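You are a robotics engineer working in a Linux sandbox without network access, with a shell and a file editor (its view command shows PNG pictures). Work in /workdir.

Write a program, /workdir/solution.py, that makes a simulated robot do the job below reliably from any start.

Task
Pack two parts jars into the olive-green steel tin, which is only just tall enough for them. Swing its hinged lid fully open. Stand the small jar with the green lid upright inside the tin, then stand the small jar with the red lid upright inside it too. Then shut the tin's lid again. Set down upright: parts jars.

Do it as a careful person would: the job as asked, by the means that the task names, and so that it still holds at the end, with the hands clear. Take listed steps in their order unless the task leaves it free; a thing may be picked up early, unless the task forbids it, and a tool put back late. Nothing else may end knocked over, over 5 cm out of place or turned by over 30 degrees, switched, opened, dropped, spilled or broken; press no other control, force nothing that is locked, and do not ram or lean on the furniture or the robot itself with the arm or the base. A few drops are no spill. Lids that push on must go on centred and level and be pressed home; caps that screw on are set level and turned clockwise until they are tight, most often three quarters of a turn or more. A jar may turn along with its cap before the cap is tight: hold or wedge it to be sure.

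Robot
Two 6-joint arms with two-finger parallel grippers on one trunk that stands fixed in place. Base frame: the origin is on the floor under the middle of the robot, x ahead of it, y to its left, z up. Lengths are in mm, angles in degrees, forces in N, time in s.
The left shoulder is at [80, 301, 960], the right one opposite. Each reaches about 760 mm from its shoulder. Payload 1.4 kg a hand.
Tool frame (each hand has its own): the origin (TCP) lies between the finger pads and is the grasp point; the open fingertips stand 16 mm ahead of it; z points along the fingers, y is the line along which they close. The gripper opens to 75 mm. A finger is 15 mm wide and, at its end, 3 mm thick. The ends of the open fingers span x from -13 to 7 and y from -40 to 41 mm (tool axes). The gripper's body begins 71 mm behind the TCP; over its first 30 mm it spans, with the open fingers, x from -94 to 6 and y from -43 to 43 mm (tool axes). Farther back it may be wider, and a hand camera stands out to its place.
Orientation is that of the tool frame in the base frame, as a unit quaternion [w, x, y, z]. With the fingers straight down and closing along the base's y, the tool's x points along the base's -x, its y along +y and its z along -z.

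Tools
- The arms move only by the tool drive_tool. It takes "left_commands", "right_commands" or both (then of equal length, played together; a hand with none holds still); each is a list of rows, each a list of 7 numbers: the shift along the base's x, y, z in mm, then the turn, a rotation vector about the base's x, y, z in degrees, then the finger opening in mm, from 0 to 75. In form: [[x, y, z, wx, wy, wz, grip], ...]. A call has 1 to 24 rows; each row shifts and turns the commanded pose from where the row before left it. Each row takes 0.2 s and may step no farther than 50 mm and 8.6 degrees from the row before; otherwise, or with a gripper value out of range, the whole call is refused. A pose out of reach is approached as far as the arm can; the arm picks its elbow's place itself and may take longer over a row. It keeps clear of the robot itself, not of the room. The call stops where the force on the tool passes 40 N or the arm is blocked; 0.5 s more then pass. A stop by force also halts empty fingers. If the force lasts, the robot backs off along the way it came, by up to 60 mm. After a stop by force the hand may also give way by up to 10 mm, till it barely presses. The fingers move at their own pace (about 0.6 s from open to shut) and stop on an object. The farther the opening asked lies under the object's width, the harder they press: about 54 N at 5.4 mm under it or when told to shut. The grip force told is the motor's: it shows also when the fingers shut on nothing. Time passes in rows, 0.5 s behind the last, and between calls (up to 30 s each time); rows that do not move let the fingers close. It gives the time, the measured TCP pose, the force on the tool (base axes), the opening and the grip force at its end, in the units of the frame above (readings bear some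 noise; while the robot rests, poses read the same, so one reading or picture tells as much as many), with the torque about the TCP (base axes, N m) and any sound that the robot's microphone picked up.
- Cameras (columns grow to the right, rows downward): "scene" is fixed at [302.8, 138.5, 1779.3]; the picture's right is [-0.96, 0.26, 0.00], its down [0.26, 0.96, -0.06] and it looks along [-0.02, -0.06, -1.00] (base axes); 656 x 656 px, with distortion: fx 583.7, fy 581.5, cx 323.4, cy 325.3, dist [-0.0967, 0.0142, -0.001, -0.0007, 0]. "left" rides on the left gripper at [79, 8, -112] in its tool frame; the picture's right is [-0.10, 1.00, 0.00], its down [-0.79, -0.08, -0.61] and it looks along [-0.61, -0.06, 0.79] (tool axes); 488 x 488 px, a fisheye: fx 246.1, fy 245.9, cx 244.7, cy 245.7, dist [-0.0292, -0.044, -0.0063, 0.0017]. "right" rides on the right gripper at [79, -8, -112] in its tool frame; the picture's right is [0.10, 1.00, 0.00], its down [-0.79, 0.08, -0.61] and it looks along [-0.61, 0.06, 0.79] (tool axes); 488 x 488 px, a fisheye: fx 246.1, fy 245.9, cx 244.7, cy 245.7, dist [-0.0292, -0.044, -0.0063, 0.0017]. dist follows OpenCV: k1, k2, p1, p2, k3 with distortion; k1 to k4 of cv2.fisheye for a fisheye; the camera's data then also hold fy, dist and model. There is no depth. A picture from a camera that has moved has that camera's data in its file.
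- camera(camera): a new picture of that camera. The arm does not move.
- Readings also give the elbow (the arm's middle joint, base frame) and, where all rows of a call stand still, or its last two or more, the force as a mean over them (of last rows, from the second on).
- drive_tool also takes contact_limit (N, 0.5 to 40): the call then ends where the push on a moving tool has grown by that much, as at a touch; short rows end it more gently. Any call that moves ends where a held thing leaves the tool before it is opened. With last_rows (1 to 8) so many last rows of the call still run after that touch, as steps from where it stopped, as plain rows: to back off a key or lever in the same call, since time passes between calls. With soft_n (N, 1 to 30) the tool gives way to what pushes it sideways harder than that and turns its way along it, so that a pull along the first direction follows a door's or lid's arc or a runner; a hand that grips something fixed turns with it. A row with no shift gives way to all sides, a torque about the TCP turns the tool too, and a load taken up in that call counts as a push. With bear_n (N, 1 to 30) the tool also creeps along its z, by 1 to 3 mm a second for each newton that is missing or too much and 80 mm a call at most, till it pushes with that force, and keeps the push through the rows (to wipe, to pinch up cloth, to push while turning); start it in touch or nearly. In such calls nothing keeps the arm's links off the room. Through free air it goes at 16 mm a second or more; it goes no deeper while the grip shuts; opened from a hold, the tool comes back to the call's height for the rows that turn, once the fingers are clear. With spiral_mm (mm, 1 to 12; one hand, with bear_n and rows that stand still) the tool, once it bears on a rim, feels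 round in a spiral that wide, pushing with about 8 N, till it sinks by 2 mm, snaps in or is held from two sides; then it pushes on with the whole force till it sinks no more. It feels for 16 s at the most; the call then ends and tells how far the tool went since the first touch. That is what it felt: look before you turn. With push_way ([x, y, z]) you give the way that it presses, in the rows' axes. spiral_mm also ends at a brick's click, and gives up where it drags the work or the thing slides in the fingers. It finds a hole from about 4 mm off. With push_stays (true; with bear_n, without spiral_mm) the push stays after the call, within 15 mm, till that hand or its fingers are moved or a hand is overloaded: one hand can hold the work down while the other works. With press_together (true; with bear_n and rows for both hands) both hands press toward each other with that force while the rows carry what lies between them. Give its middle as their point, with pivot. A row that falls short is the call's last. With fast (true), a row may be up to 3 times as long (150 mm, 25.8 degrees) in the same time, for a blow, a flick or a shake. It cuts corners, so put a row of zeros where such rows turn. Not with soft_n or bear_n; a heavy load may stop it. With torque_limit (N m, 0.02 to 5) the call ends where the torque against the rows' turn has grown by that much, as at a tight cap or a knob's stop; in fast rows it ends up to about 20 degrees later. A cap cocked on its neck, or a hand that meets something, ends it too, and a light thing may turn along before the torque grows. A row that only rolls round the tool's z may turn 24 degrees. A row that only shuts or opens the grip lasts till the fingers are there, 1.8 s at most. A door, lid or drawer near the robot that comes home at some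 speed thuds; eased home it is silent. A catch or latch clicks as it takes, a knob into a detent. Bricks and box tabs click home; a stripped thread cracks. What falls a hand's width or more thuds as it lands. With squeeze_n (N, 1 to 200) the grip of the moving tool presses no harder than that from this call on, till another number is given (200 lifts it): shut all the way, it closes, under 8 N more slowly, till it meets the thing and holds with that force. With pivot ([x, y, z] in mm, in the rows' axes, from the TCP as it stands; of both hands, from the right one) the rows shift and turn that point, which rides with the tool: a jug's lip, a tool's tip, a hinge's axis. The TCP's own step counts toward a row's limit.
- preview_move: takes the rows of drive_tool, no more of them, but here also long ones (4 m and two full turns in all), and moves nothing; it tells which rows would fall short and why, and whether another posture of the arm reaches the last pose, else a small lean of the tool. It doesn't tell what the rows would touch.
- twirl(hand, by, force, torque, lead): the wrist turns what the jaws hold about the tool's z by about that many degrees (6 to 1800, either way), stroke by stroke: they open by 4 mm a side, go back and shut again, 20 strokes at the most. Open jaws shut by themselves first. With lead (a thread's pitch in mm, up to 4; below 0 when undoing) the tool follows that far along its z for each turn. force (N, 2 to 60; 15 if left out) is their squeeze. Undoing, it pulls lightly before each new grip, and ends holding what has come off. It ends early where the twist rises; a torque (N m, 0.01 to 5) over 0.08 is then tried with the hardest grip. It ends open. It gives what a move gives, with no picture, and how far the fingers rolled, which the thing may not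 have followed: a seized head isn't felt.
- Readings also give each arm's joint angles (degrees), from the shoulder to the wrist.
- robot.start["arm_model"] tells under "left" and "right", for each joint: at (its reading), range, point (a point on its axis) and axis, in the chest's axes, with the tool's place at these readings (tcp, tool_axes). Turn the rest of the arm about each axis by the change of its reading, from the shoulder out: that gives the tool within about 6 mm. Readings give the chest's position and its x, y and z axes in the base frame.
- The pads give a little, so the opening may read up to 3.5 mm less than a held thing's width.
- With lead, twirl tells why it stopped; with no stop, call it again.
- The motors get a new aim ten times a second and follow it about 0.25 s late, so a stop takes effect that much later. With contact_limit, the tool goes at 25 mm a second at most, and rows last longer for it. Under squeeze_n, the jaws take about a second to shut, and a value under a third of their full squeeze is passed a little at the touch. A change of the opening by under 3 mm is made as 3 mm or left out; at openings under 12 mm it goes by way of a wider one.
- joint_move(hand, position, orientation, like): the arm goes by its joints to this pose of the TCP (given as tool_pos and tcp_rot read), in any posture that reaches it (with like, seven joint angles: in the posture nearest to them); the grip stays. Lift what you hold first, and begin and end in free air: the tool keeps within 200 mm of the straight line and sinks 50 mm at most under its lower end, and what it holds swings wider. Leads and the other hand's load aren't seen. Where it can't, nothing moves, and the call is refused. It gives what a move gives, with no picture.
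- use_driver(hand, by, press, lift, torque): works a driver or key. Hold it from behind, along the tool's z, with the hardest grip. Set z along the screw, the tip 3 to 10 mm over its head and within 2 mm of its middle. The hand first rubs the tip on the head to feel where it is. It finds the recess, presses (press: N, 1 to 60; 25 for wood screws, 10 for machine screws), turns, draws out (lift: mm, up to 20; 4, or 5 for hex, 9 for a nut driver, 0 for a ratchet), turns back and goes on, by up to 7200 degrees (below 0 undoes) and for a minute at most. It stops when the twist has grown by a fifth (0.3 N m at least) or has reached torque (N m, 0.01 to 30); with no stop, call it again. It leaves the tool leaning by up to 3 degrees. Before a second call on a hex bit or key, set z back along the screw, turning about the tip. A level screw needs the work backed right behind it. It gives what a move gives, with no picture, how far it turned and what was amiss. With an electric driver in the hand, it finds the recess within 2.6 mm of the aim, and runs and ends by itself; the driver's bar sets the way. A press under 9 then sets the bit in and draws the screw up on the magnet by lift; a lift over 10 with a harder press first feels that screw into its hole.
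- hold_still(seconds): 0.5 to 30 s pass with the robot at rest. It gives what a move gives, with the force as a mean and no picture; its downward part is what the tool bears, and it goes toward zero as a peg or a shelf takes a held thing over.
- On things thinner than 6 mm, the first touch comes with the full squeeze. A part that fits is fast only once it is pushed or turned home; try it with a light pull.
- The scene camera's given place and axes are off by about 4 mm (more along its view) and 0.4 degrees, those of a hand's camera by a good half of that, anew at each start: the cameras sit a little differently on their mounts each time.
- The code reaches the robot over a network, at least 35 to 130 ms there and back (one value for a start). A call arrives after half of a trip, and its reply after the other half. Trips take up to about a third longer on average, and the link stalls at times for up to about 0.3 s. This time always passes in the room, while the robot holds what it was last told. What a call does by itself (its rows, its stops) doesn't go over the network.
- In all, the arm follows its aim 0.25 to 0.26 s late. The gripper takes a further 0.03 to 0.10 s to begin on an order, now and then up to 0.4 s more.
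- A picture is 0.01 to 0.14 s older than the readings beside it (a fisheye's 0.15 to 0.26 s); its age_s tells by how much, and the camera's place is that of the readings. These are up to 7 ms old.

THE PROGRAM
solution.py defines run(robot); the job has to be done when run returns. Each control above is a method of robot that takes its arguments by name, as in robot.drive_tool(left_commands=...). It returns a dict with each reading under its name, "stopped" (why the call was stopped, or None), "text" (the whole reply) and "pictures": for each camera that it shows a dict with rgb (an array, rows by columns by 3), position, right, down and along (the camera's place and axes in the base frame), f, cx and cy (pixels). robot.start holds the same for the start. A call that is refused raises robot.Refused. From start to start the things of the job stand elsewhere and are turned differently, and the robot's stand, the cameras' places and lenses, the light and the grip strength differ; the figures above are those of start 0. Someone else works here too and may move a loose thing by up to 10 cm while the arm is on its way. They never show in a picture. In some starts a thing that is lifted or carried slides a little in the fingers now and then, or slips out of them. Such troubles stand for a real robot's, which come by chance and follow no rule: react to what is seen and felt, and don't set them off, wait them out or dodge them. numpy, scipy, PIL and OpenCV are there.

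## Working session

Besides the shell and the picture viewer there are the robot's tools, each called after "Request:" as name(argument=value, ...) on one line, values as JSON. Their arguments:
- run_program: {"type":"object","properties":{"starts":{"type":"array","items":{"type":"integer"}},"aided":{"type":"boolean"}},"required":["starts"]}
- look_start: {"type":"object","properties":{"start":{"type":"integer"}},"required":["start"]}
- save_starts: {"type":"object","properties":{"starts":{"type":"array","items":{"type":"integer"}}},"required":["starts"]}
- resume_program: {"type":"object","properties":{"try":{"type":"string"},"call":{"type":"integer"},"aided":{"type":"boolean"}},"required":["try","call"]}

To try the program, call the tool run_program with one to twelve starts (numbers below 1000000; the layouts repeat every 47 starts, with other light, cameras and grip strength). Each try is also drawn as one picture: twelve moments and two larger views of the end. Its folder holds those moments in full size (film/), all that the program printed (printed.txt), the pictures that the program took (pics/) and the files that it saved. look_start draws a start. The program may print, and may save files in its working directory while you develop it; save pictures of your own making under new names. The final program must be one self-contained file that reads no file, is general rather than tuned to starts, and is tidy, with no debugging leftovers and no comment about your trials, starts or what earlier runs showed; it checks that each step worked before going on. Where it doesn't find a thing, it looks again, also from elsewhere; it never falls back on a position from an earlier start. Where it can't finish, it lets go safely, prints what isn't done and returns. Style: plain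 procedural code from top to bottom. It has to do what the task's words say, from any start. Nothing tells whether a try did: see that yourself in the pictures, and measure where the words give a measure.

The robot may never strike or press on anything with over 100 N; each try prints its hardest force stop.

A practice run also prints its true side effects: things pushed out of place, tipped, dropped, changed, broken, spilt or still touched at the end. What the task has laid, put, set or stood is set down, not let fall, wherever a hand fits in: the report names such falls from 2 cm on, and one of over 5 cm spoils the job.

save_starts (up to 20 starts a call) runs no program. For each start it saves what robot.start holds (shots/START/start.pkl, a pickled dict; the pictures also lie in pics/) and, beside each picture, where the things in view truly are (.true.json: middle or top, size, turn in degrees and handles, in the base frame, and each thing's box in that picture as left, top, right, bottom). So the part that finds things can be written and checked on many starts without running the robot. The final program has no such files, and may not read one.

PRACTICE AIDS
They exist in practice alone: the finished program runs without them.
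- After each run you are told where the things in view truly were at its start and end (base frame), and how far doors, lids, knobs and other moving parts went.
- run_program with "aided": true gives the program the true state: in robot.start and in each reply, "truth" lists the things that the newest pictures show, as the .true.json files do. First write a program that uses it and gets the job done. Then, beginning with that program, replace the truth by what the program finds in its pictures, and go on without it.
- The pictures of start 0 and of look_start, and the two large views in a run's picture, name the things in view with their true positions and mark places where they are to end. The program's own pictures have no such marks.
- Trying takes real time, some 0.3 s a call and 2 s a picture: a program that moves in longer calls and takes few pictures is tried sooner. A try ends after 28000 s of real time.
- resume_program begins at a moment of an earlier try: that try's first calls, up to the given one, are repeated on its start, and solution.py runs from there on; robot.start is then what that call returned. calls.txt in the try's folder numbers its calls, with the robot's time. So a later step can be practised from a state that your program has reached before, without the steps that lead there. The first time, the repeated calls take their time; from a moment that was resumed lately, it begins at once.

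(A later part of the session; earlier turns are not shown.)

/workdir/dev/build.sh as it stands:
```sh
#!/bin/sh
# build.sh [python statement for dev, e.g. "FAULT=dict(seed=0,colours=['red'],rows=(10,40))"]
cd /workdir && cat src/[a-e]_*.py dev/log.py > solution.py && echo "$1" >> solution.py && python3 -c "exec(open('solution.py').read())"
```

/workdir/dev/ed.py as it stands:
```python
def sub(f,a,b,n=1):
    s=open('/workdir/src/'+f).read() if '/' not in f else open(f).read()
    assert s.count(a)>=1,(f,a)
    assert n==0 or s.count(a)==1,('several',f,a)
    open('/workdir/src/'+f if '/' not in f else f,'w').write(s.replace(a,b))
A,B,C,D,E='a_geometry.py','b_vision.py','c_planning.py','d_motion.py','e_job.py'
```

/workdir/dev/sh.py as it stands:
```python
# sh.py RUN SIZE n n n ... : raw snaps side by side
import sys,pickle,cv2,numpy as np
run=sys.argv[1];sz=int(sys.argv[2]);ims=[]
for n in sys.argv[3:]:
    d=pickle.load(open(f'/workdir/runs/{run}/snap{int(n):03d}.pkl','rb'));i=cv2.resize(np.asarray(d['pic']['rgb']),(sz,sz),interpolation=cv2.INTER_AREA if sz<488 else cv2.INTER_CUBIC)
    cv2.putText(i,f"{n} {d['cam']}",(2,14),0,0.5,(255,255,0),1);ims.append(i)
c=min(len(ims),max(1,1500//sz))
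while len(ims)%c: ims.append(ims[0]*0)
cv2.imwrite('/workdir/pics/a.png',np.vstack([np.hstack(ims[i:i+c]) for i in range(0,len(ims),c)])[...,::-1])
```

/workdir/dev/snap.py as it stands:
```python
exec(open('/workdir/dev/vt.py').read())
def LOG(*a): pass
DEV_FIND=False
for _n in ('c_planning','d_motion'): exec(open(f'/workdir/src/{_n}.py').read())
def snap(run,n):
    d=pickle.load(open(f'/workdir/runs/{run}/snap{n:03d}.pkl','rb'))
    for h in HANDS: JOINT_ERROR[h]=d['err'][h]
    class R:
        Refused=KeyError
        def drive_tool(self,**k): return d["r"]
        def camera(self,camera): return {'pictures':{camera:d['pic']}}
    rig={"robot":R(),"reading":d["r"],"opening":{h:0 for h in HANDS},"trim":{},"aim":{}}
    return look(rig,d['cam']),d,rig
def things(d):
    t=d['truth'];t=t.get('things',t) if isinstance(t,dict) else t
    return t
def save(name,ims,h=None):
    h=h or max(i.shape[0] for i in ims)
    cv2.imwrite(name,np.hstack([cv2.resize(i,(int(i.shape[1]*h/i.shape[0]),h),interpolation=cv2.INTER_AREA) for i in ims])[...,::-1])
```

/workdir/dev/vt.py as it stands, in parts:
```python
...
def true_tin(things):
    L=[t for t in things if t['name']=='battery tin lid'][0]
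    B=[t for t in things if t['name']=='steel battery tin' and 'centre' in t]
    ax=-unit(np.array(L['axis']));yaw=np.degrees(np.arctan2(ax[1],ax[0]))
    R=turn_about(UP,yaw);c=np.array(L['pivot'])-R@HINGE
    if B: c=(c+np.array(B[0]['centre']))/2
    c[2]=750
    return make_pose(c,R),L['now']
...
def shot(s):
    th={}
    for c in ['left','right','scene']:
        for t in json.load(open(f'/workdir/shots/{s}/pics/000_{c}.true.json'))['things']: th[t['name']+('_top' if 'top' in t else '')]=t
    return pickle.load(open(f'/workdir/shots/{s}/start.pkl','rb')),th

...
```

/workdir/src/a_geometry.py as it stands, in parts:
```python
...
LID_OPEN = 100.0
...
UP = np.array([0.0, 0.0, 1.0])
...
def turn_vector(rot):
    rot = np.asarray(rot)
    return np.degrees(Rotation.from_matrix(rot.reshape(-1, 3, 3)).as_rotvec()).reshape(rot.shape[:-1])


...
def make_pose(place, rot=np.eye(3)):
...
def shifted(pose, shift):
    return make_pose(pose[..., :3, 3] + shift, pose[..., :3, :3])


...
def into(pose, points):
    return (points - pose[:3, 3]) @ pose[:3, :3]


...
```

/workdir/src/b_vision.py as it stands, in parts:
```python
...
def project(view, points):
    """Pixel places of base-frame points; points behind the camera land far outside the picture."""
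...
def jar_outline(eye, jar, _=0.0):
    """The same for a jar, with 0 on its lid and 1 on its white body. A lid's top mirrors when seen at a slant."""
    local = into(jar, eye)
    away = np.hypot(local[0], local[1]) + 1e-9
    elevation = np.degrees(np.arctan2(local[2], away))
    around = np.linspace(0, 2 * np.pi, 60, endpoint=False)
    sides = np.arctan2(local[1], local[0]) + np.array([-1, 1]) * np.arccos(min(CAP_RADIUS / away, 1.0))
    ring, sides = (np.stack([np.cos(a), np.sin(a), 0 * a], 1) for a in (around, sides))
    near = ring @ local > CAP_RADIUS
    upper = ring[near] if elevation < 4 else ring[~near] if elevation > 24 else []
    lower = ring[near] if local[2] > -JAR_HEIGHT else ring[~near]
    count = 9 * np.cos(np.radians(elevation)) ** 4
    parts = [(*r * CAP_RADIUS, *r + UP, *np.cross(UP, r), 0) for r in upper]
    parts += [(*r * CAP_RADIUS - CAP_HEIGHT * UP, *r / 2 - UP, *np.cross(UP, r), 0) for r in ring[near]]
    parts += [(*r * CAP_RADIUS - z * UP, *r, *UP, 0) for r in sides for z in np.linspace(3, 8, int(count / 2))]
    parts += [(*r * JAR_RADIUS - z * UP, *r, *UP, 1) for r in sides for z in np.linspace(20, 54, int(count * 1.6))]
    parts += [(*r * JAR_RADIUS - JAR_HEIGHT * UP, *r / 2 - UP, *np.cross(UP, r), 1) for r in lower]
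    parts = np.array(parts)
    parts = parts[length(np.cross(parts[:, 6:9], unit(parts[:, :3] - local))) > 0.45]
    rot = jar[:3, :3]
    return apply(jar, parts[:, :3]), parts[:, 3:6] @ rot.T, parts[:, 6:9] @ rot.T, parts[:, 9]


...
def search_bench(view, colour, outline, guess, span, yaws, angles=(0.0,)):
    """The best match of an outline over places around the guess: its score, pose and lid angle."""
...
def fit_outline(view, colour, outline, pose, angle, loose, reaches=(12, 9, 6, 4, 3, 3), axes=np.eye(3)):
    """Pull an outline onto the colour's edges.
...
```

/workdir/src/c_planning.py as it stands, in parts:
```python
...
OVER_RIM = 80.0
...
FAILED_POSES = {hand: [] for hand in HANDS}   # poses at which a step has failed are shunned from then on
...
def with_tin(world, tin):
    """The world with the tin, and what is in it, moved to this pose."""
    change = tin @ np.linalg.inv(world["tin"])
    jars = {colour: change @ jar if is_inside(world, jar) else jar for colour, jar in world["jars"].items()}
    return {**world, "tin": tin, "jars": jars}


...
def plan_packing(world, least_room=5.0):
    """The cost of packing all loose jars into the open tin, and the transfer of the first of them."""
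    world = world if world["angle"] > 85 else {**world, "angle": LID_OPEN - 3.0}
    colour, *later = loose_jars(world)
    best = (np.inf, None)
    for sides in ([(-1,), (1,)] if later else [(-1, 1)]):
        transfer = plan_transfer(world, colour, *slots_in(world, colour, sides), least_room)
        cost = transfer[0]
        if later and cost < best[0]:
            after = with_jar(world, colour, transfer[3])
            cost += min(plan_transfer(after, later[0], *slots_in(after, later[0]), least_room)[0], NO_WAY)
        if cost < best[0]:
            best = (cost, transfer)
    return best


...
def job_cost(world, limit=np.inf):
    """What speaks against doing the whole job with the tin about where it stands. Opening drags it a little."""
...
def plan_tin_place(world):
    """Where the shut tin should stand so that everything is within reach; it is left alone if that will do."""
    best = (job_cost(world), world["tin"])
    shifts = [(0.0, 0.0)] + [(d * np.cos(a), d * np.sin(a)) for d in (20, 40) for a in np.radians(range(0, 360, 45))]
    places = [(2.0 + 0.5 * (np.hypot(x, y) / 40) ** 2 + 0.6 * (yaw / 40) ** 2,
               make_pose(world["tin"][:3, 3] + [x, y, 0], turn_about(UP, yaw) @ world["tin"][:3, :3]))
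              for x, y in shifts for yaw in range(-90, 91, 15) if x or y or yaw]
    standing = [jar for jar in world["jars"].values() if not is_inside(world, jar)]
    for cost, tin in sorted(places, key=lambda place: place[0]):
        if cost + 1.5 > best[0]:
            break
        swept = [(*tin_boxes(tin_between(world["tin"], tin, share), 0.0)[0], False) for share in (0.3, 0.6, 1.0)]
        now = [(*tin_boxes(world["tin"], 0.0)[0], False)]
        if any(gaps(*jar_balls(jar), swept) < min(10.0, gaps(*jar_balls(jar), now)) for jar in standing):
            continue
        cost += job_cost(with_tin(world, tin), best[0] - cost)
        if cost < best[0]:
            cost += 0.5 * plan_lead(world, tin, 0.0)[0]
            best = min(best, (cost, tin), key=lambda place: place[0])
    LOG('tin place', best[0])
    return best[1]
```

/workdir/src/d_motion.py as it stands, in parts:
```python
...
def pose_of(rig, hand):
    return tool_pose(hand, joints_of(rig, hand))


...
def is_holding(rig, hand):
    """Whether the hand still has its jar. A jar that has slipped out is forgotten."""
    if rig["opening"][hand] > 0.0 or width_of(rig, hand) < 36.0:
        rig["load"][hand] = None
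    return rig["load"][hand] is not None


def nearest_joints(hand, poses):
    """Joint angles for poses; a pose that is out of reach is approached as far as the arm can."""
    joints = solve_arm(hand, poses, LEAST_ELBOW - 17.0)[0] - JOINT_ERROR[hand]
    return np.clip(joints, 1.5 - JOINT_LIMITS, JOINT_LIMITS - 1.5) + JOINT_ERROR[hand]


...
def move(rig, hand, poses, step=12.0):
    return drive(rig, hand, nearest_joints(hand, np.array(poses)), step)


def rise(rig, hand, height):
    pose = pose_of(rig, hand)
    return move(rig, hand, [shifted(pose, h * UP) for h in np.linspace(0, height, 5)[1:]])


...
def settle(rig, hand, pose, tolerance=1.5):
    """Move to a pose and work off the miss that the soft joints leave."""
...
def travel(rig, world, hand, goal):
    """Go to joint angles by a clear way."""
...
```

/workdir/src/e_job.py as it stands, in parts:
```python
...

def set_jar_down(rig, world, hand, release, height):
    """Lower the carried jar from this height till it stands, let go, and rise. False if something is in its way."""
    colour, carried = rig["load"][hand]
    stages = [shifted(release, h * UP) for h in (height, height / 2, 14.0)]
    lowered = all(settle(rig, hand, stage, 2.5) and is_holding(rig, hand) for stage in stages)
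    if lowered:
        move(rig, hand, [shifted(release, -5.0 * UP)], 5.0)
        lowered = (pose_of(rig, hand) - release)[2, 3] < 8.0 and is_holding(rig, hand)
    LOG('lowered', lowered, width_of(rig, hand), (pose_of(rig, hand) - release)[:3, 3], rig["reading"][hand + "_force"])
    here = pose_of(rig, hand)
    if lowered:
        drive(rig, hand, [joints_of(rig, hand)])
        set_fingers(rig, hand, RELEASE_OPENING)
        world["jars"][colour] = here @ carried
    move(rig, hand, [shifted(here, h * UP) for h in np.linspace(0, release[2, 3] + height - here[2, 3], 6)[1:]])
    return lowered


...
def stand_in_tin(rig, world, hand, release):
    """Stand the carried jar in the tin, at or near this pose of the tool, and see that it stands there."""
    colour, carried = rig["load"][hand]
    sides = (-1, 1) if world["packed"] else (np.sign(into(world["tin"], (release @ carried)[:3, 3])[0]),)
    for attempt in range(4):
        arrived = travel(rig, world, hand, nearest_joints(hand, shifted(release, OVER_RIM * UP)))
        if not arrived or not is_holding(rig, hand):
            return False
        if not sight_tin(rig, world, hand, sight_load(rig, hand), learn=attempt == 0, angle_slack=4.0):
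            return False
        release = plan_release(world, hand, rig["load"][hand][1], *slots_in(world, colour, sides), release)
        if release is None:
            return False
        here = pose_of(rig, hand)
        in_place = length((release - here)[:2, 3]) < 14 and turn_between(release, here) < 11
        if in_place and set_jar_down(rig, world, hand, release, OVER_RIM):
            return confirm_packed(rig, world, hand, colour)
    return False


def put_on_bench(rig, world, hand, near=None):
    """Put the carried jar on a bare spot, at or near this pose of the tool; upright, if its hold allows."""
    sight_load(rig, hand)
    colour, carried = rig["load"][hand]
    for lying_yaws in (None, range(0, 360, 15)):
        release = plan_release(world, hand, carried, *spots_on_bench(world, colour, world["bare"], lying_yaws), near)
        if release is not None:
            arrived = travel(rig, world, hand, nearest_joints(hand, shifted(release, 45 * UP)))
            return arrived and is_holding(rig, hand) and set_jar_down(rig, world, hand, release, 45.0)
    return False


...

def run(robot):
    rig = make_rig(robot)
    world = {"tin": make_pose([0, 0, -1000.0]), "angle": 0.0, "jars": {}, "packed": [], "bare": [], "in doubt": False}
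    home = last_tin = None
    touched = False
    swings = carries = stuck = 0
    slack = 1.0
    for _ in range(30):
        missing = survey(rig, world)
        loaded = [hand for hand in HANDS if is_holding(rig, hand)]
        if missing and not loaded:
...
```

```bash
cd /workdir && cat > /tmp/p2.py <<'E'
exec(open('/workdir/dev/snap.py').read())
ims=[]
for n in (8,11,14,20):
    v,d,rig=snap('041_start763167',n)
    g=make_pose([688.5,-96,813.4])
    gs=[g]+[search_bench(v,'green',cap_outline,shifted(g,h*UP),12,(0,))[1] for h in (0,-8,8)]
    fits=[fit_outline(v,'green',jar_outline,q,0.0,[15,15,10,2,2,8,0]) for q in gs]
    p,_,m,s=max(fits,key=lambda f:f[2]); print(n,[round(f[2],2) for f in fits],p[:3,3].round(1),into(p,v['position']).round())
    pts,o,a,b=jar_outline(v['position'],p);px=project(v,pts);c=px.mean(0).astype(int)
    row=[]
    for im in (np.asarray(d['pic']['rgb']),np.dstack([np.clip(v['green share']*255,0,255).astype(np.uint8)]*3)):
        im=cv2.resize(im[c[1]-60:c[1]+60,c[0]-60:c[0]+60],(360,360),interpolation=cv2.INTER_CUBIC)
        for q in px: cv2.circle(im,tuple(((q-c+60.5)*3).astype(int).tolist()),1,(255,0,255),-1)
        row.append(im)
    ims.append(np.vstack(row))
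save('/workdir/pics/a.png',ims)
E
python3 /tmp/p2.py
```

```text
8 [np.float64(0.72), np.float64(0.72), np.float64(0.67), np.float64(0.72)] [689.7 -94.3 813.2] [-101. -137.    6.]
11 [np.float64(0.5), np.float64(0.52), np.float64(0.52), np.float64(0.5)] [689.  -96.2 815.2] [-101. -134.    4.]
14 [np.float64(0.57), np.float64(0.57), np.float64(0.57), np.float64(0.57)] [689.4 -96.6 815.2] [-102. -133.    5.]
20 [np.float64(0.96), np.float64(0.96), np.float64(0.67), np.float64(0.96)] [690.3 -92.3 813.8] [ -82. -156.  -10.]
```

View /workdir/pics/a.png

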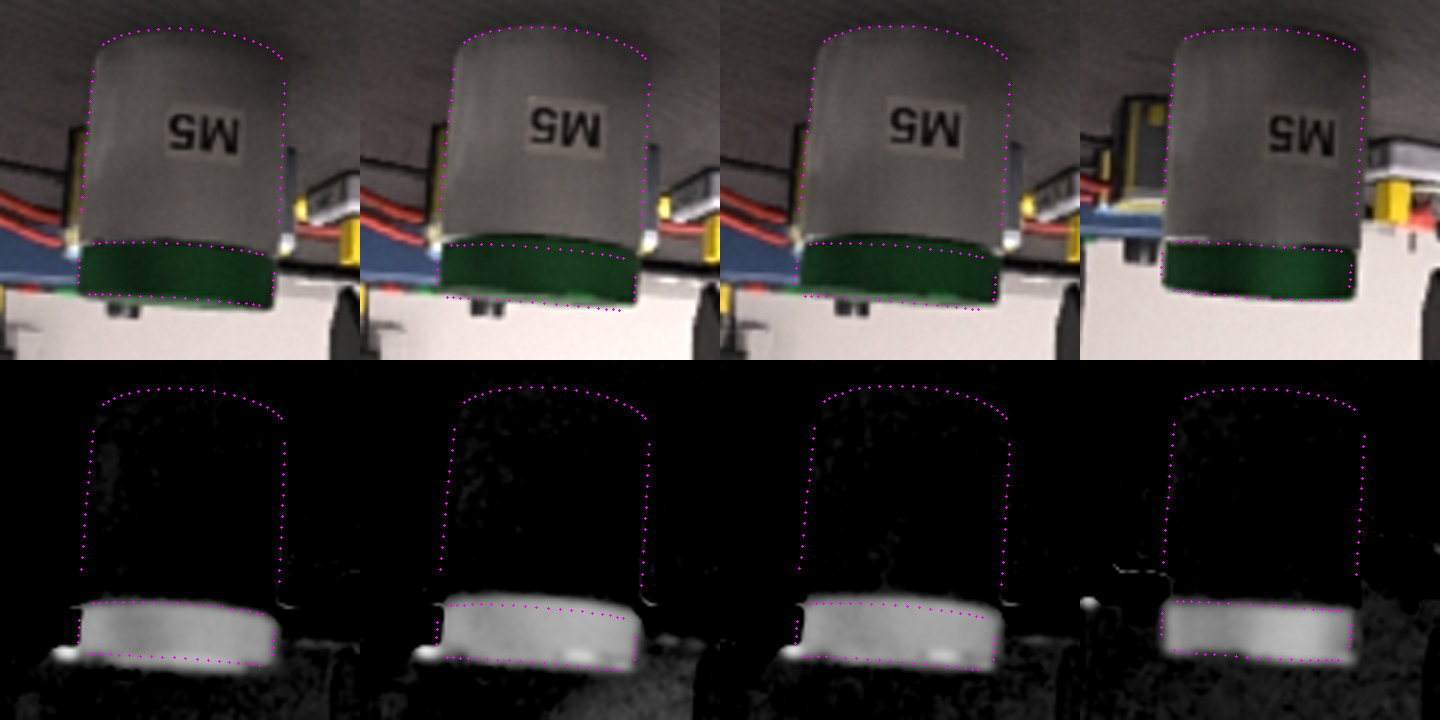

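```bash
cd /workdir && cp -r src src_v10 && sed -n 1,200p dev/mock.py | cut -c1-220 | head -60; cat dev/vt.py | head -30
```

```text
# mock.py FIRST LAST MODE : kinematic robot + truth-based perception; MODE none|move|drop|both
import sys,traceback,io,contextlib as cl
exec(open('/workdir/dev/vt.py').read())
VERB=len(sys.argv)>4
def LOG(*a):
    if VERB and a[0] not in('travel',): print('   ',round(M.t,1),*[np.round(x,1) if isinstance(x,(float,np.ndarray)) else x for x in a],file=sys.stderr)
DEV_FIND=False
for _n in ('c_planning','d_motion','e_job'): exec(open(f'/workdir/src/{_n}.py').read())
class Mock:
    class Refused(Exception): pass
    def __init__(s,seed,mode):
        s.rnd=np.random.default_rng(seed); s.t=0.; s.events=[]; s.calls=0; s.mode=mode
        st,th=shot(seed%40); s.tin,s.angle=true_tin(list(th.values())); s.angle=0.; s.home=s.tin.copy()
        s.jars={}
        for c,n in (('green','M5 parts jar'),('red','M3 parts jar'),('blue','M2 parts jar')):
            t=th.get(n) or th.get(c+' jar lid')
            if t: s.jars[c]=make_pose([*t['centre'][:2],808])
        s.others=[np.array(t['centre'][:2]) for n,t in th.items() if 'centre' in t and not any(k in n for k in('jar','tin'))]
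        s.aim={h:rpose(st,h) for h in HANDS}; s.pose={h:tool_pose(h,solve_arm(h,s.aim[h])[0]) for h in HANDS}
        s.width={h:75. for h in HANDS}; s.hold={h:None for h in HANDS}
        s.start={**s.reading(),'pictures':st['pictures']}
        s.move_at=s.rnd.integers(1,9) if mode in('move','both') else -1   # n-th long approach
        s.drop=[str(s.rnd.choice(['green','red'])),int(s.rnd.integers(3,70))] if mode in('drop','both') else [None,0]
        s.err={h:s.rnd.normal(0,[.7,.4,.3,1.7,1.7,2.2]) for h in HANDS}; s.grips=s.pinches=0; s.worst=99; s.maxangle=0; s.order=[]
    def reading(s,stopped=None,text=''):
        r={'t':s.t,'stopped':stopped,'text':text}
        for h in HANDS:
            x,y,z,w=Rotation.from_matrix(s.pose[h][:3,:3]).as_quat()
            r.update({h+'_tool_pos':list(s.pose[h][:3,3]),h+'_tcp_rot':[w,x,y,z],h+'_width':s.width[h],h+'_gripper_force':0.,h+'_force':[0,0,0],h+'_joint angles':[0]*7})
        return r
    def true(s,h): return tool_pose(h,solve_arm(h,s.pose[h])[0]+s.err[h])
    def world(s): return {'tin':s.tin,'angle':s.angle,'jars':s.jars}
    def set_tin(s,tin): w=with_tin(s.world(),tin); s.tin=tin; s.jars=w['jars']
    def disturb(s,hand,goal):
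        c=[(np.linalg.norm(goal[:2]-s.tin[:2,3])-30,'tin')]+[(np.linalg.norm(goal[:2]-j[:2,3]),k) for k,j in s.jars.items() if k!='blue' and not is_inside(s.world(),j)]
        d,k=min(c)
        if d>130: return False
        for _ in range(50):
            a=s.rnd.uniform(0,6.28); v=s.rnd.uniform(30,100)*np.array([np.cos(a),np.sin(a),0]); R=turn_about(UP,s.rnd.uniform(-15,15))
            old=s.tin if k=='tin' else s.jars[k]; new=make_pose(old[:3,3]+v,R@old[:3,:3])
            if any(np.linalg.norm(new[:2,3]-o)<(140 if k=='tin' else 70) for o in s.others): continue
            if min(np.linalg.norm(new[:2,3]-ARM_BASE[h][:2]) for h in HANDS)>620 or new[0,3]<280: continue
            if k=='tin':
                if any(gaps(*jar_balls(j),[(*b,False) for b in tin_boxes(new,100.)])<8 for j in s.jars.values() if not is_inside(s.world(),j)): continue
                s.home=new@np.linalg.inv(s.tin)@s.home; s.set_tin(new)
            else:
                if gaps(*jar_balls(new),obstacles_in({**s.world(),'angle':100.},without=k))<8: continue
                s.jars[k]=new
            s.events.append(f'move {k} {v[:2].round()} @{s.t:.0f} lid{s.angle:.0f}'); return True
        return False
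    def land(s,c,jar,dropped):
        m=middle_of(jar); ins=is_inside(s.world(),jar); h=m[2]-29-750
        if ins:
            l=into(s.tin,m); l[:2]=np.clip(l[:2],-TIN_HALF[:2]+25,TIN_HALF[:2]-25); m=apply(s.tin,[l])[0]
        elif dropped:
            for _ in range(200):
                if gaps(*jar_balls(lying_jar(m[:2],0)),obstacles_in(s.world()))>8: break
                m=m+4*unit((m-s.tin[:3,3])*[1,1,0])+s.rnd.normal(0,2,3)
        up=is_upright(jar) and (h<25 or ins or s.rnd.random()<.5)
        s.jars[c]=make_pose([*m[:2],808+2*ins]) if up else lying_jar(m[:2],s.rnd.uniform(0,360) if is_upright(jar) else np.degrees(np.arctan2(jar[1,2],jar[0,2])))
import sys,pickle,json,glob,time
DEV_FIND=True
LOG=lambda *a:None
exec(open('/workdir/src/a_geometry.py').read());exec(open('/workdir/src/b_vision.py').read())
np.set_printoptions(precision=1,suppress=True,linewidth=170)
half_turn=lambda d:(d+180.)%360-180
def rpose(r,h):
    w,x,y,z=r[h+'_tcp_rot'];return make_pose(r[h+'_tool_pos'],Rotation.from_quat([x,y,z,w]).as_matrix())
def arms_of(r): return {h:(rpose(r,h),r[h+'_width']) for h in HANDS}
def true_tin(things):
    L=[t for t in things if t['name']=='battery tin lid'][0]
    B=[t for t in things if t['name']=='steel battery tin' and 'centre' in t]
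    ax=-unit(np.array(L['axis']));yaw=np.degrees(np.arctan2(ax[1],ax[0]))
    R=turn_about(UP,yaw);c=np.array(L['pivot'])-R@HINGE
    if B: c=(c+np.array(B[0]['centre']))/2
    c[2]=750
    return make_pose(c,R),L['now']
def draw(view,rgb,items,sc=2):
    im=cv2.resize(rgb,None,fx=sc,fy=sc,interpolation=cv2.INTER_CUBIC).copy()
    m=cv2.resize(view['seen'],None,fx=sc,fy=sc)<0.5;im[m]=(im[m]*0.6+np.array([0,0,60])).astype(np.uint8)
    for pts,col in items:
        for u,v in project(view,pts): cv2.circle(im,(int(round((u+.5)*sc-.5)),int(round((v+.5)*sc-.5))),1,col,-1)
    return im
def barpts(tin,a): return apply(lid_frame(tin,a),[BAR+[x,0,0] for x in (-22,-11,0,11,22)])
def shot(s):
    th={}
    for c in ['left','right','scene']:
        for t in json.load(open(f'/workdir/shots/{s}/pics/000_{c}.true.json'))['things']: th[t['name']+('_top' if 'top' in t else '')]=t
    return pickle.load(open(f'/workdir/shots/{s}/start.pkl','rb')),th
```

```bash
cd /workdir && python3 - <<'E'
exec(open('/workdir/dev/ed.py').read())
sub(B,"ring[near] if elevation < 4 else","ring[near] if elevation < 0.5 else")
sub(C,'{**world, "angle": LID_OPEN - 3.0}','{**world, "angle": LID_OPEN - 0.5}')
E
cat > dev/places.py <<'E'
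# places.py FIRST LAST BASE PRUNE: cost of leaving the tin vs shifting it, for each layout
exec(open('/workdir/dev/vt.py').read())
src=open('/workdir/src/c_planning.py').read()
import re
if len(sys.argv)>3:
    src=re.sub(r'places = \[\([0-9.]+ \+',f'places = [({sys.argv[3]} +',src); src=re.sub(r'if cost \+ [0-9.]+ > best',f'if cost + {sys.argv[4]} > best',src)
exec(src)
def LOG(*a):
    global last; last=a
for s in range(int(sys.argv[1]),int(sys.argv[2])):
    st,th=shot(s); tin,_=true_tin(list(th.values())); jars={}
    for c,n in (('green','M5 parts jar'),('red','M3 parts jar'),('blue','M2 parts jar')):
        t=th.get(n) or th.get(c+' jar lid')
        if t: jars[c]=make_pose([*t['centre'][:2],808])
    w={'tin':tin,'angle':0.,'jars':jars,'packed':[],'bare':[]}
    t0=time.process_time(); p=plan_tin_place(w); dt=time.process_time()-t0; tot=last[1]
    c0=job_cost(w); n=with_tin(w,p); c1=job_cost(n); tr=plan_packing(n)[1]
    print(s,f'stay {c0:.2f}', '' if p is tin else f'-> total {tot:.2f} job {c1:.2f} shift {(p-tin)[:2,3].round()} yaw {turn_vector(p[:3,:3]@tin[:3,:3].T)[2]:.0f}', f'green {tr[1]} {tr[0]:.2f} tilt {np.degrees(np.arcsin(-tr[2][2,0])):.0f} cpu {dt:.1f}',flush=True)
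E
python3 dev/places.py 0 20 1.0 0.9 > /tmp/a.txt & python3 dev/places.py 20 40 1.0 0.9 > /tmp/b.txt; wait; cat /tmp/a.txt /tmp/b.txt
```

```text
0 stay 1.95  green right 0.94 tilt 45 cpu 2.2
1 stay inf -> total 3.23 job 1.67 shift [-20.   0.] yaw 30 green right 0.88 tilt 45 cpu 48.3
2 stay 9.38 -> total 3.79 job 1.90 shift [-40.   0.] yaw 15 green right 0.84 tilt 30 cpu 71.8
3 stay 1.30  green right 0.54 tilt 35 cpu 2.6
4 stay 1.64  green right 0.64 tilt 40 cpu 2.6
5 stay inf -> total 2.88 job 1.66 shift [-14.  14.] yaw 15 green right 0.47 tilt 25 cpu 56.6
6 stay 9.32 -> total 2.35 job 0.76 shift [ 28. -28.] yaw -15 green right 0.29 tilt 15 cpu 67.7
7 stay inf -> total 3.59 job 2.12 shift [-20.   0.] yaw -30 green right 0.65 tilt 40 cpu 37.4
8 stay 1.17  green right 0.85 tilt 20 cpu 2.8
9 stay 0.91  green right 0.46 tilt 30 cpu 2.0
10 stay 2.59  green right 1.68 tilt 55 cpu 22.7
11 stay 0.88  green right 0.53 tilt 30 cpu 2.7
12 stay 1.62  green right 0.93 tilt 50 cpu 1.6
13 stay 0.96  green right 0.46 tilt 30 cpu 2.6
14 stay 1.00  green right 0.54 tilt 35 cpu 2.6
15 stay 1.47  green left 0.38 tilt 25 cpu 3.4
16 stay 7.51 -> total 3.46 job 1.61 shift [ 0. 40.] yaw -30 green right 0.55 tilt 30 cpu 94.9
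17 stay 1.47  green right 0.29 tilt 15 cpu 4.2
18 stay 1.28  green right 0.66 tilt 40 cpu 2.0
19 stay 0.85  green right 0.34 tilt 20 cpu 2.6
20 stay 1.65  green right 0.76 tilt 45 cpu 2.1
21 stay 4.80 -> total 2.10 job 0.63 shift [-14.  14.] yaw -30 green right 0.36 tilt 15 cpu 33.6
22 stay 1.42  green right 0.41 tilt 25 cpu 1.6
23 stay 1.59  green right 0.29 tilt 15 cpu 4.0
24 stay 0.91  green right 0.46 tilt 30 cpu 2.3
25 stay 9.42 -> total 3.70 job 1.82 shift [-40.   0.] yaw 15 green right 0.66 tilt 40 cpu 43.4
26 stay 1.01  green right 0.29 tilt 15 cpu 3.9
27 stay 7.06 -> total 2.98 job 1.25 shift [-28.  28.] yaw 0 green right 0.66 tilt 45 cpu 39.6
28 stay 5.09 -> total 2.73 job 1.40 shift [-14.  14.] yaw -15 green right 1.09 tilt 50 cpu 31.2
29 stay 2.02  green left 1.54 tilt 55 cpu 3.8
30 stay 0.76  green right 0.29 tilt 15 cpu 4.1
31 stay 1.78  green right 0.71 tilt 45 cpu 1.5
32 stay 3.00 -> total 2.27 job 1.05 shift [ 14. -14.] yaw -15 green right 0.29 tilt 15 cpu 48.5
33 stay 0.80  green right 0.29 tilt 15 cpu 3.1
34 stay inf -> total 3.82 job 1.93 shift [-20.   0.] yaw -45 green right 0.46 tilt 30 cpu 72.8
35 stay inf -> total 2.31 job 0.71 shift [-40.   0.] yaw 0 green right 0.46 tilt 30 cpu 17.4
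36 stay 2.29  green left 0.29 tilt 15 cpu 34.1
37 stay 1.73  green right 1.33 tilt 50 cpu 1.0
38 stay 0.85  green right 0.41 tilt 25 cpu 1.6
39 stay 1.44  green right 0.54 tilt 35 cpu 1.8
```

```bash
cd /workdir && python3 - <<'E'
exec(open('/workdir/dev/ed.py').read())
sub(C,"places = [(2.0 + 0.5","places = [(1.2 + 0.5")
sub(C,"if cost + 1.5 > best[0]:","if cost + 1.2 > best[0]:")
sub(E,'''def set_jar_down(rig, world, hand, release, height):
    """Lower the carried jar from this height till it stands, let go, and rise. False if something is in its way."""
    colour, carried = rig["load"][hand]
    stages = [shifted(release, h * UP) for h in (height, height / 2, 14.0)]
    lowered = all(settle(rig, hand, stage, 2.5) and is_holding(rig, hand) for stage in stages)
    if lowered:
        move(rig, hand, [shifted(release, -5.0 * UP)], 5.0)
        lowered = (pose_of(rig, hand) - release)[2, 3] < 8.0 and is_holding(rig, hand)
''','''def feel_for_floor(rig, hand, release, doubt):
    """Sink toward a pose whose height is in doubt by so much, till the tool lags. False if it is held up too high."""
    for height in np.arange(doubt - 13.0, -doubt, -8.0):
        move(rig, hand, [shifted(release, height * UP)], 5.0)
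        above = (pose_of(rig, hand) - release)[2, 3]
        if above > height + 3.5:
            break
    return above < doubt


def set_jar_down(rig, world, hand, release, height, doubt):
    """Lower the carried jar from this height till it stands, let go, and rise. False if something is in its way."""
    colour, carried = rig["load"][hand]
    stages = [shifted(release, h * UP) for h in (height, height / 2, doubt + 6.0)]
    lowered = all(settle(rig, hand, stage, 2.5) and is_holding(rig, hand) for stage in stages)
    lowered = lowered and feel_for_floor(rig, hand, release, doubt) and is_holding(rig, hand)
''')
sub(E,"set_jar_down(rig, world, hand, release, OVER_RIM):","set_jar_down(rig, world, hand, release, OVER_RIM, 8.0):")
sub(E,'''            arrived = travel(rig, world, hand, nearest_joints(hand, shifted(release, 45 * UP)))
            return arrived and is_holding(rig, hand) and set_jar_down(rig, world, hand, release, 45.0)
    return False
''','''            arrived = travel(rig, world, hand, nearest_joints(hand, shifted(release, 55 * UP)))
            if arrived and is_holding(rig, hand) and set_jar_down(rig, world, hand, release, 55.0, 18.0):
                return True
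            FAILED_POSES[hand].append(release)
            break
    return False
''')
sub(E,'''def run(robot):
''','''def run(robot):
    """Look the bench over, take the one step that what is seen calls for, and repeat till the job is seen done."""
''')
E
dev/build.sh "plan_tin_place = lambda world: world['tin']"; python3 /tmp/p2.py
```

```text
8 [np.float64(1.0), np.float64(1.0), np.float64(1.0), np.float64(1.0)] [690.8 -92.8 813.1] [-102. -139.    7.]
11 [np.float64(1.0), np.float64(1.0), np.float64(1.0), np.float64(1.0)] [691.3 -92.5 813. ] [-103. -138.    8.]
14 [np.float64(1.0), np.float64(1.0), np.float64(1.0), np.float64(1.0)] [691.3 -92.7 813.2] [-104. -137.    7.]
20 [np.float64(0.96), np.float64(0.96), np.float64(0.67), np.float64(0.96)] [690.3 -92.3 813.8] [ -82. -156.  -10.]
```

Request:
run_program(starts=[560596,763167])

```text
start 560596: the program ran to its end; ended at 253 s after 155 calls; force stops 0; side effects: none; picture: runs/042_start560596/film.png
truly, at the start (base frame, mm): battery tin lid middle [604.0, -146.0, 814.0], turned to -0.0 degrees (shut 0.0, open 100.0); M5 parts jar middle [656.0, -288.0, 777.0], turned -45.0 degrees; M3 parts jar middle [416.0, -48.0, 777.0], turned -45.0 degrees; red jar lid middle [416.0, -48.0, 802.0], turned -45.0 degrees; radio throttle stick middle [536.0, 191.0, 811.0], turned to -25.0 degrees (shut -25.0, open 25.0); parts dish middle [448.0, 238.0, 762.0], turned -45.0 degrees; circuit board middle [385.0, 286.0, 756.0], turned -53.0 degrees; radio yaw gimbal middle [544.0, 199.0, 788.0], turned to 0.0 degrees (shut -25.0, open 25.0); radio power button middle [574.0, 164.0, 792.0], slid to -0.0 (shut 0.0, open 2.0); circuit board middle [332.0, 339.0, 756.0], turned -39.0 degrees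; steel battery tin middle [603.0, -152.0, 781.0], turned 169.0 degrees; radio controller middle [579.0, 169.0, 774.0], turned -45.0 degrees; radio pitch stick middle [610.0, 134.0, 814.0], turned to -0.0 degrees (shut -25.0, open 25.0); green jar lid middle [656.0, -288.0, 802.0], turned -45.0 degrees; radio roll gimbal middle [610.0, 134.0, 788.0], turned to 0.0 degrees (shut -25.0, open 25.0)
truly, at the end (base frame, mm): battery tin lid middle [604.0, -157.0, 814.0], turned to -0.0 degrees (shut 0.0, open 100.0); M3 parts jar middle [565.0, -148.0, 779.0], turned 8.0 degrees; soldering iron middle [348.0, 518.0, 790.0], turned 45.0 degrees; iron stand middle [339.0, 509.0, 775.0], turned -45.0 degrees; soldering iron cord middle [178.0, 541.0, 756.0]; circuit board middle [332.0, 339.0, 756.0], turned -39.0 degrees; solder wire tube middle [420.0, 431.0, 757.0], turned 25.0 degrees; circuit board middle [385.0, 286.0, 756.0], turned -53.0 degrees; nail brush middle [484.0, 392.0, 767.0], turned 35.0 degrees; brass wool middle [477.0, 527.0, 769.0], slid to -0.0 (shut 0.0, open 7.0); soldering station middle [339.0, 693.0, 785.0], turned -45.0 degrees; brass wool tip cleaner middle [477.0, 527.0, 761.0], turned -45.0 degrees; parts dish middle [448.0, 238.0, 762.0], turned -45.0 degrees; insulating tape middle [537.0, 325.0, 759.0], turned -45.0 degrees; radio throttle stick middle [536.0, 191.0, 811.0], turned to -25.0 degrees (shut -25.0, open 25.0); radio yaw gimbal middle [544.0, 199.0, 788.0], turned to 0.0 degrees (shut -25.0, open 25.0)
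truly, parts that move: battery tin lid turns from 0 (shut) to 100 (open) degrees: -0 at the start, -0 to 98.9 on the way, -0 at the end; radio throttle stick turns from -25 (shut) to 25 (open) degrees: -25 at the start, -25 to -25 on the way, -25 at the end; radio yaw gimbal turns from -25 (shut) to 25 (open) degrees: 0 at the start, 0 to 0 on the way, 0 at the end; radio power button slides from 0 (shut) to 2 (open) mm: -0 at the start, -0 to -0 on the way, -0 at the end; radio pitch stick turns from -25 (shut) to 25 (open) degrees: -0 at the start, -0 to -0 on the way, -0 at the end; radio roll gimbal turns from -25 (shut) to 25 (open) degrees: 0 at the start, 0 to 0 on the way, 0 at the end; brass wool slides from 0 (shut) to 7 (open) mm: -0 at the start, -0 to -0 on the way, -0 at the end; radio arm switch turns from -20 (shut) to 20 (open) degrees: -20 at the start, -20 to -20 on the way, -20 at the end
Done: both jars stand in the tin and its lid is shut.

start 763167: the program ran to its end; ended at 238 s after 129 calls; force stops 0; side effects: screw jar2 tipped; screw jar2 was dropped, not set down; picture: runs/042_start763167/film.png
truly, at the start (base frame, mm): battery tin lid middle [516.0, -31.0, 814.0], turned to -0.0 degrees (shut 0.0, open 100.0); M5 parts jar middle [692.0, -100.0, 777.0], turned -45.0 degrees; M3 parts jar middle [451.0, 140.0, 777.0], turned -45.0 degrees; red jar lid middle [451.0, 140.0, 802.0], turned -45.0 degrees; steel battery tin middle [515.0, -37.0, 781.0], turned 177.0 degrees; circuit board middle [421.0, 322.0, 756.0], turned -53.0 degrees; parts dish middle [483.0, 274.0, 762.0], turned -45.0 degrees; radio throttle stick middle [571.0, 227.0, 811.0], turned to -25.0 degrees (shut -25.0, open 25.0);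 circuit board middle [368.0, 375.0, 756.0], turned -39.0 degrees; radio yaw gimbal middle [580.0, 235.0, 788.0], turned to 0.0 degrees (shut -25.0, open 25.0); radio power button middle [609.0, 200.0, 792.0], slid to -0.0 (shut 0.0, open 2.0); radio controller middle [614.0, 204.0, 774.0], turned -45.0 degrees; radio pitch stick middle [645.0, 170.0, 814.0], turned to -0.0 degrees (shut -25.0, open 25.0); radio roll gimbal middle [645.0, 170.0, 788.0], turned to 0.0 degrees (shut -25.0, open 25.0); insulating tape middle [573.0, 361.0, 759.0], turned -45.0 degrees; solder wire tube middle [455.0, 466.0, 757.0], turned 25.0 degrees
truly, at the end (base frame, mm): battery tin lid middle [511.0, -107.0, 875.0], turned to 100.0 degrees (shut 0.0, open 100.0); M5 parts jar middle [554.0, -39.0, 779.0], turned -109.0 degrees; steel battery tin top [515.0, -39.0, 752.0], turned 176.0 degrees; M3 parts jar middle [245.0, 534.0, 772.0], turned 52.0 degrees; red jar lid middle [266.0, 519.0, 772.0], turned 52.0 degrees; soldering iron middle [384.0, 553.0, 790.0], turned 45.0 degrees; circuit board middle [368.0, 375.0, 756.0], turned -39.0 degrees; soldering iron cord middle [213.0, 576.0, 756.0]; iron stand middle [375.0, 545.0, 775.0], turned -45.0 degrees; solder wire tube middle [455.0, 466.0, 757.0], turned 25.0 degrees; soldering station switch middle [376.0, 684.0, 833.0], turned to -20.0 degrees (shut -20.0, open 20.0); circuit board middle [421.0, 322.0, 756.0], turned -53.0 degrees; soldering temperature dial middle [342.0, 727.0, 828.0], turned to -125.0 degrees (shut -125.0, open 125.0); nail brush middle [520.0, 428.0, 767.0], turned 35.0 degrees; brass wool middle [512.0, 562.0, 769.0], slid to -0.0 (shut 0.0, open 7.0); parts dish middle [483.0, 274.0, 762.0],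 turned -45.0 degrees
truly, parts that move: battery tin lid turns from 0 (shut) to 100 (open) degrees: -0 at the start, -0 to 100 on the way, 100 at the end; radio throttle stick turns from -25 (shut) to 25 (open) degrees: -25 at the start, -25 to -25 on the way, -25 at the end; radio yaw gimbal turns from -25 (shut) to 25 (open) degrees: 0 at the start, 0 to 0 on the way, 0 at the end; radio power button slides from 0 (shut) to 2 (open) mm: -0 at the start, -0 to -0 on the way, -0 at the end; radio pitch stick turns from -25 (shut) to 25 (open) degrees: -0 at the start, -0 to -0 on the way, -0 at the end; radio roll gimbal turns from -25 (shut) to 25 (open) degrees: 0 at the start, 0 to 0 on the way, 0 at the end; soldering station switch turns from -20 (shut) to 20 (open) degrees: -20 at the start, -20 to -20 on the way, -20 at the end; soldering temperature dial turns from -125 (shut) to 125 (open) degrees: -125 at the start, -125 to -125 on the way, -125 at the end
Not done, as the red jar could not be found: the red jar does not stand in the tin, the lid is not shut.
```

```bash
cd /workdir && python3 dev/brief.py runs/042_*; cut -c1-200 runs/042_start763167/log.txt | sed -n '/transfer red/,$p' | head -40; grep -n "transfer red" -A12 runs/041_start763167/log.txt | cut -c1-200
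```

```text
042_start560596 . S pin@26 led@39 . S . S [NOTE transfer green right 3.14 put_on_bench -40.00] gri44.1@77 low44.1@91 . S [NOTE transfer green right 1.61 stand_in_tin 55.00] gri43.9@124 jar?0.64@132.8 jar?0.78@136.2 low43.9@144 . S [NOTE transfer red right 0.18 stand_in_tin 25.00] gri43.9@181 low43.9@198 . S pin@231 [HEARD heard: thud] led@243 . S END 252.8 cpu 9.59
042_start763167 . S pin@25 led@38 . S [NOTE transfer green right 2.16 stand_in_tin 55.00] gri44.0@71 tin?0.82/0.31@78.4 low44.0@86 . S [NOTE transfer red left 0.23 stand_in_tin 25.00] gri43.9@119 low43.8@139 jar?0.00@145.2 . . [HEARD heard: thud] S! (the red jar END 238.2 cpu 15.65
  99.0 NOTE transfer red left 0.23 stand_in_tin 25.00
  99.0 travel left 1.00 79.67 40.72 40.72 [[ 271. 435. 1013.] [ 386. 355. 953.] [ 454. 189. 867.] [ 455. 166. 856.]]
 106.9 SNAP 12 left call 62
 106.9 locate_jar red 1.00 1.00 [6.1 2.8 0.3] [-0.5 0.1 -0. ]
 110.8 SNAP 13 left call 66
 110.8 locate_jar red 1.00 1.00 [ 0.3 -0.3 0.5] [-0.4 0.2 0. ]
 119.8 grip True 43.90 29.30 [-2. -0.1 -3.6]
 121.6 travel left 1.00 21.15 21.15 21.47 [[454. 139. 896.] [460. 70. 920.] [452. 3. 963.] [475. -32. 879.]]
 127.8 SNAP 14 left call 76
 127.8 locate_jar red 0.94 1.00 [-1.3 -4.7 1.5] [-0.3 -0.6 -0. ]
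 127.8 locate_tin 0.99 0.58 [ 1.7 -1.4 5.4] [-0. -0.2 -2. ] 100.94
 127.8 calibrate left [ 0.1 0.4 0.2 -0. 0.3 -1.7]
 127.8 release 0.28
 139.1 lowered True 43.80 [ 2.5 -1.7 -0.1] (0.90 -1.00 3.20)
 145.2 SNAP 15 left call 89
 145.2 locate_jar red 0.00 1.00 [0. 0. 0.] [0. 0. 0.]
 145.2 travel left 1.00 22.81 22.81 79.75 [[ 493. -4. 885.] [ 466. 288. 975.] [ 283. 436. 1016.] [ 260. 440. 1017.]]
 150.8 SNAP 16 scene call 91
 150.8 travel left 1.00 79.67 79.67 79.75 [[ 256. 446. 1018.] [ 217. 487. 1017.] [ 169. 519. 1017.] [ 163. 522. 1017.]]
 154.8 travel right 1.00 79.69 79.69 79.75 [[ 254. -446. 1017.] [ 216. -487. 1017.] [ 169. -519. 1017.] [ 163. -522. 1017.]]
 157.4 SNAP 17 scene call 94
 157.4 travel left 1.00 79.73 79.73 79.75 [[ 181. 516. 1015.] [ 320. 395. 1018.] [ 346. 193. 1024.] [ 339. 170. 1025.]]
 157.4 HEARD heard: thud
 165.3 SNAP 18 left call 98
 165.3 travel left 1.00 79.75 79.75 79.75 [[ 342. 185. 1023.] [ 336. 324. 1018.] [ 270. 431. 1017.] [ 260. 440. 1017.]]
 170.5 travel right 1.00 79.79 79.75 79.75 [[ 183. -518. 1017.] [ 321. -395. 1019.] [ 346. -193. 1024.] [ 339. -170. 1025.]]
 177.4 SNAP 19 right call 103
 177.4 travel right 1.00 79.74 79.74 79.75 [[ 343. -187. 1025.] [ 335. -325. 1019.] [ 270. -431. 1017.] [ 260. -440. 1017.]]
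 182.3 travel left 1.00 79.71 79.71 79.75 [[ 269. 425. 1017.] [ 301. 258. 1017.] [ 216. 111. 1017.] [ 200. 100. 1017.]]
 189.2 SNAP 20 left call 108
 189.2 travel left 1.00 79.72 79.72 79.75 [[ 216. 112. 1016.] [ 301. 258. 1017.] [ 271. 424. 1017.] [ 260. 440. 1017.]]
 195.6 travel right 1.00 79.77 79.75 79.75 [[ 272. -425. 1017.] [ 302. -258. 1017.] [ 216. -111. 1017.] [ 200. -100. 1017.]]
 201.8 SNAP 21 right call 112
 201.8 travel right 1.00 79.77 79.75 79.75 [[ 217. -110. 1017.] [ 302. -258. 1017.] [ 271. -424. 1017.] [ 260. -440. 1017.]]
 208.1 travel left 1.00 79.68 79.68 79.75 [[ 265. 432. 1016.] [ 288. 351. 1017.] [ 282. 270. 1018.] [ 280. 261. 1018.]]
 212.3 SNAP 22 left call 116
 212.3 travel left 1.00 79.74 79.74 79.75 [[ 282. 269. 1016.] [ 289. 350. 1017.] [ 265. 432. 1017.] [ 260. 440. 1017.]]
 216.6 travel right 1.00 79.77 79.75 79.75 [[ 265. -434. 1018.] [ 289. -352. 1018.] [ 282. -270. 1018.] [ 280. -261. 1018.]]
 220.8 SNAP 23 right call 120
 220.8 travel right 1.00 79.71 79.71 79.75 [[ 281. -270. 1018.] [ 288. -351. 1017.] [ 265. -432. 1017.] [ 260. -440. 1017.]]
79: 218.7 NOTE transfer red left 0.18 stand_in_tin 35.00
80- 218.7 travel left 1.00 79.67 39.53 39.53 [[ 271. 435. 1013.] [ 385. 358. 950.] [ 457. 197. 860.] [ 458. 175. 850.]]
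81- 227.0 SNAP 24 left call 139
82- 227.0 locate_jar red 1.00 1.00 [ 4.9 3. -0.4] [-0.4 0.3 -0. ]
83- 231.8 SNAP 25 left call 144
84- 231.8 locate_jar red 1.00 1.00 [0.4 0. 0.6] [-0.5 0.4 -0. ]
85- 247.1 grip True 44.30 29.20 [ 0.4 -1.3 0.3]
86- 248.8 travel left 1.00 20.76 17.70 17.70 [[455. 126. 881.] [451. 50. 916.] [456. -5. 934.] [488. -33. 879.]]
87- 253.5 SNAP 26 left call 161
88- 253.5 locate_jar red 0.81 1.00 [-1.2 0.9 1.4] [-1.3 -0. -0. ]
89- 253.5 locate_tin 0.94 0.69 [5.7 1.7 3.4] [ 0.2 -1.1 -1. ] 99.58
90- 253.5 calibrate left [-0. 0.2 0.1 0.1 -0.2 -1.2]
91- 253.5 release 0.20
```

View /workdir/runs/042_start763167/film.png

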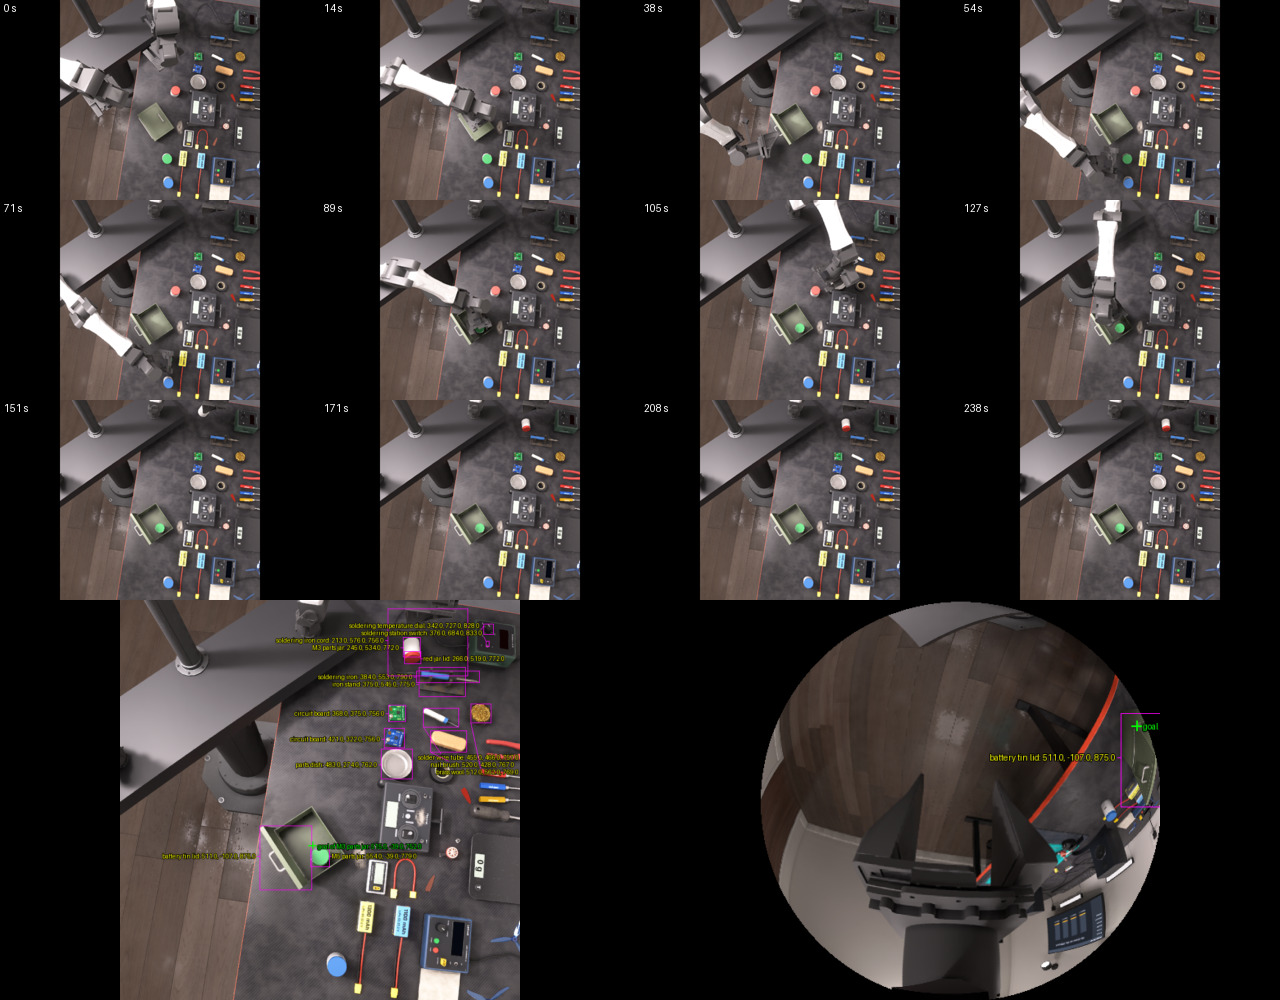

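```bash
cd /workdir && sed -n 76,100p runs/042_start763167/calls.txt | cut -c1-330; python3 - <<'E'
import pickle
for n in (14,15,16,17,18):
    d=pickle.load(open(f'/workdir/runs/042_start763167/snap{n:03d}.pkl','rb'));r=d['r'];print(n,r['t'],r['left_width'],r['left_gripper_force'],r['left_tool_pos'],r['stopped'])
E
python3 dev/sh.py 042_start763167 480 14 15
```

```text
76 127.8 s camera
77 129.6 s drive_tool
78 130.6 s drive_tool
79 131.6 s drive_tool
80 132.5 s drive_tool
81 134.5 s drive_tool
82 136.2 s drive_tool
83 137.2 s drive_tool
84 139.1 s drive_tool
85 140.1 s drive_tool
86 141.8 s drive_tool
87 144.4 s drive_tool
88 145.2 s drive_tool
89 145.2 s camera
90 150.8 s drive_tool
91 150.8 s camera
92 154.8 s drive_tool
93 157.4 s drive_tool
94 157.4 s camera
95 163.8 s drive_tool
96 164.6 s drive_tool
97 165.3 s drive_tool
98 165.4 s camera
99 170.5 s drive_tool
100 175.9 s drive_tool
14 127.8 43.8 28.5 [472.9, -32.2, 876.6] None
15 145.2 54.8 0.0 [481.6, -39.0, 877.9] None
16 150.8 54.8 0.1 [259.8, 440.5, 1020.3] None
17 157.4 54.8 0.1 [162.7, 522.6, 1017.5] None
18 165.3 54.8 0.0 [339.1, 169.2, 1026.7] None
```

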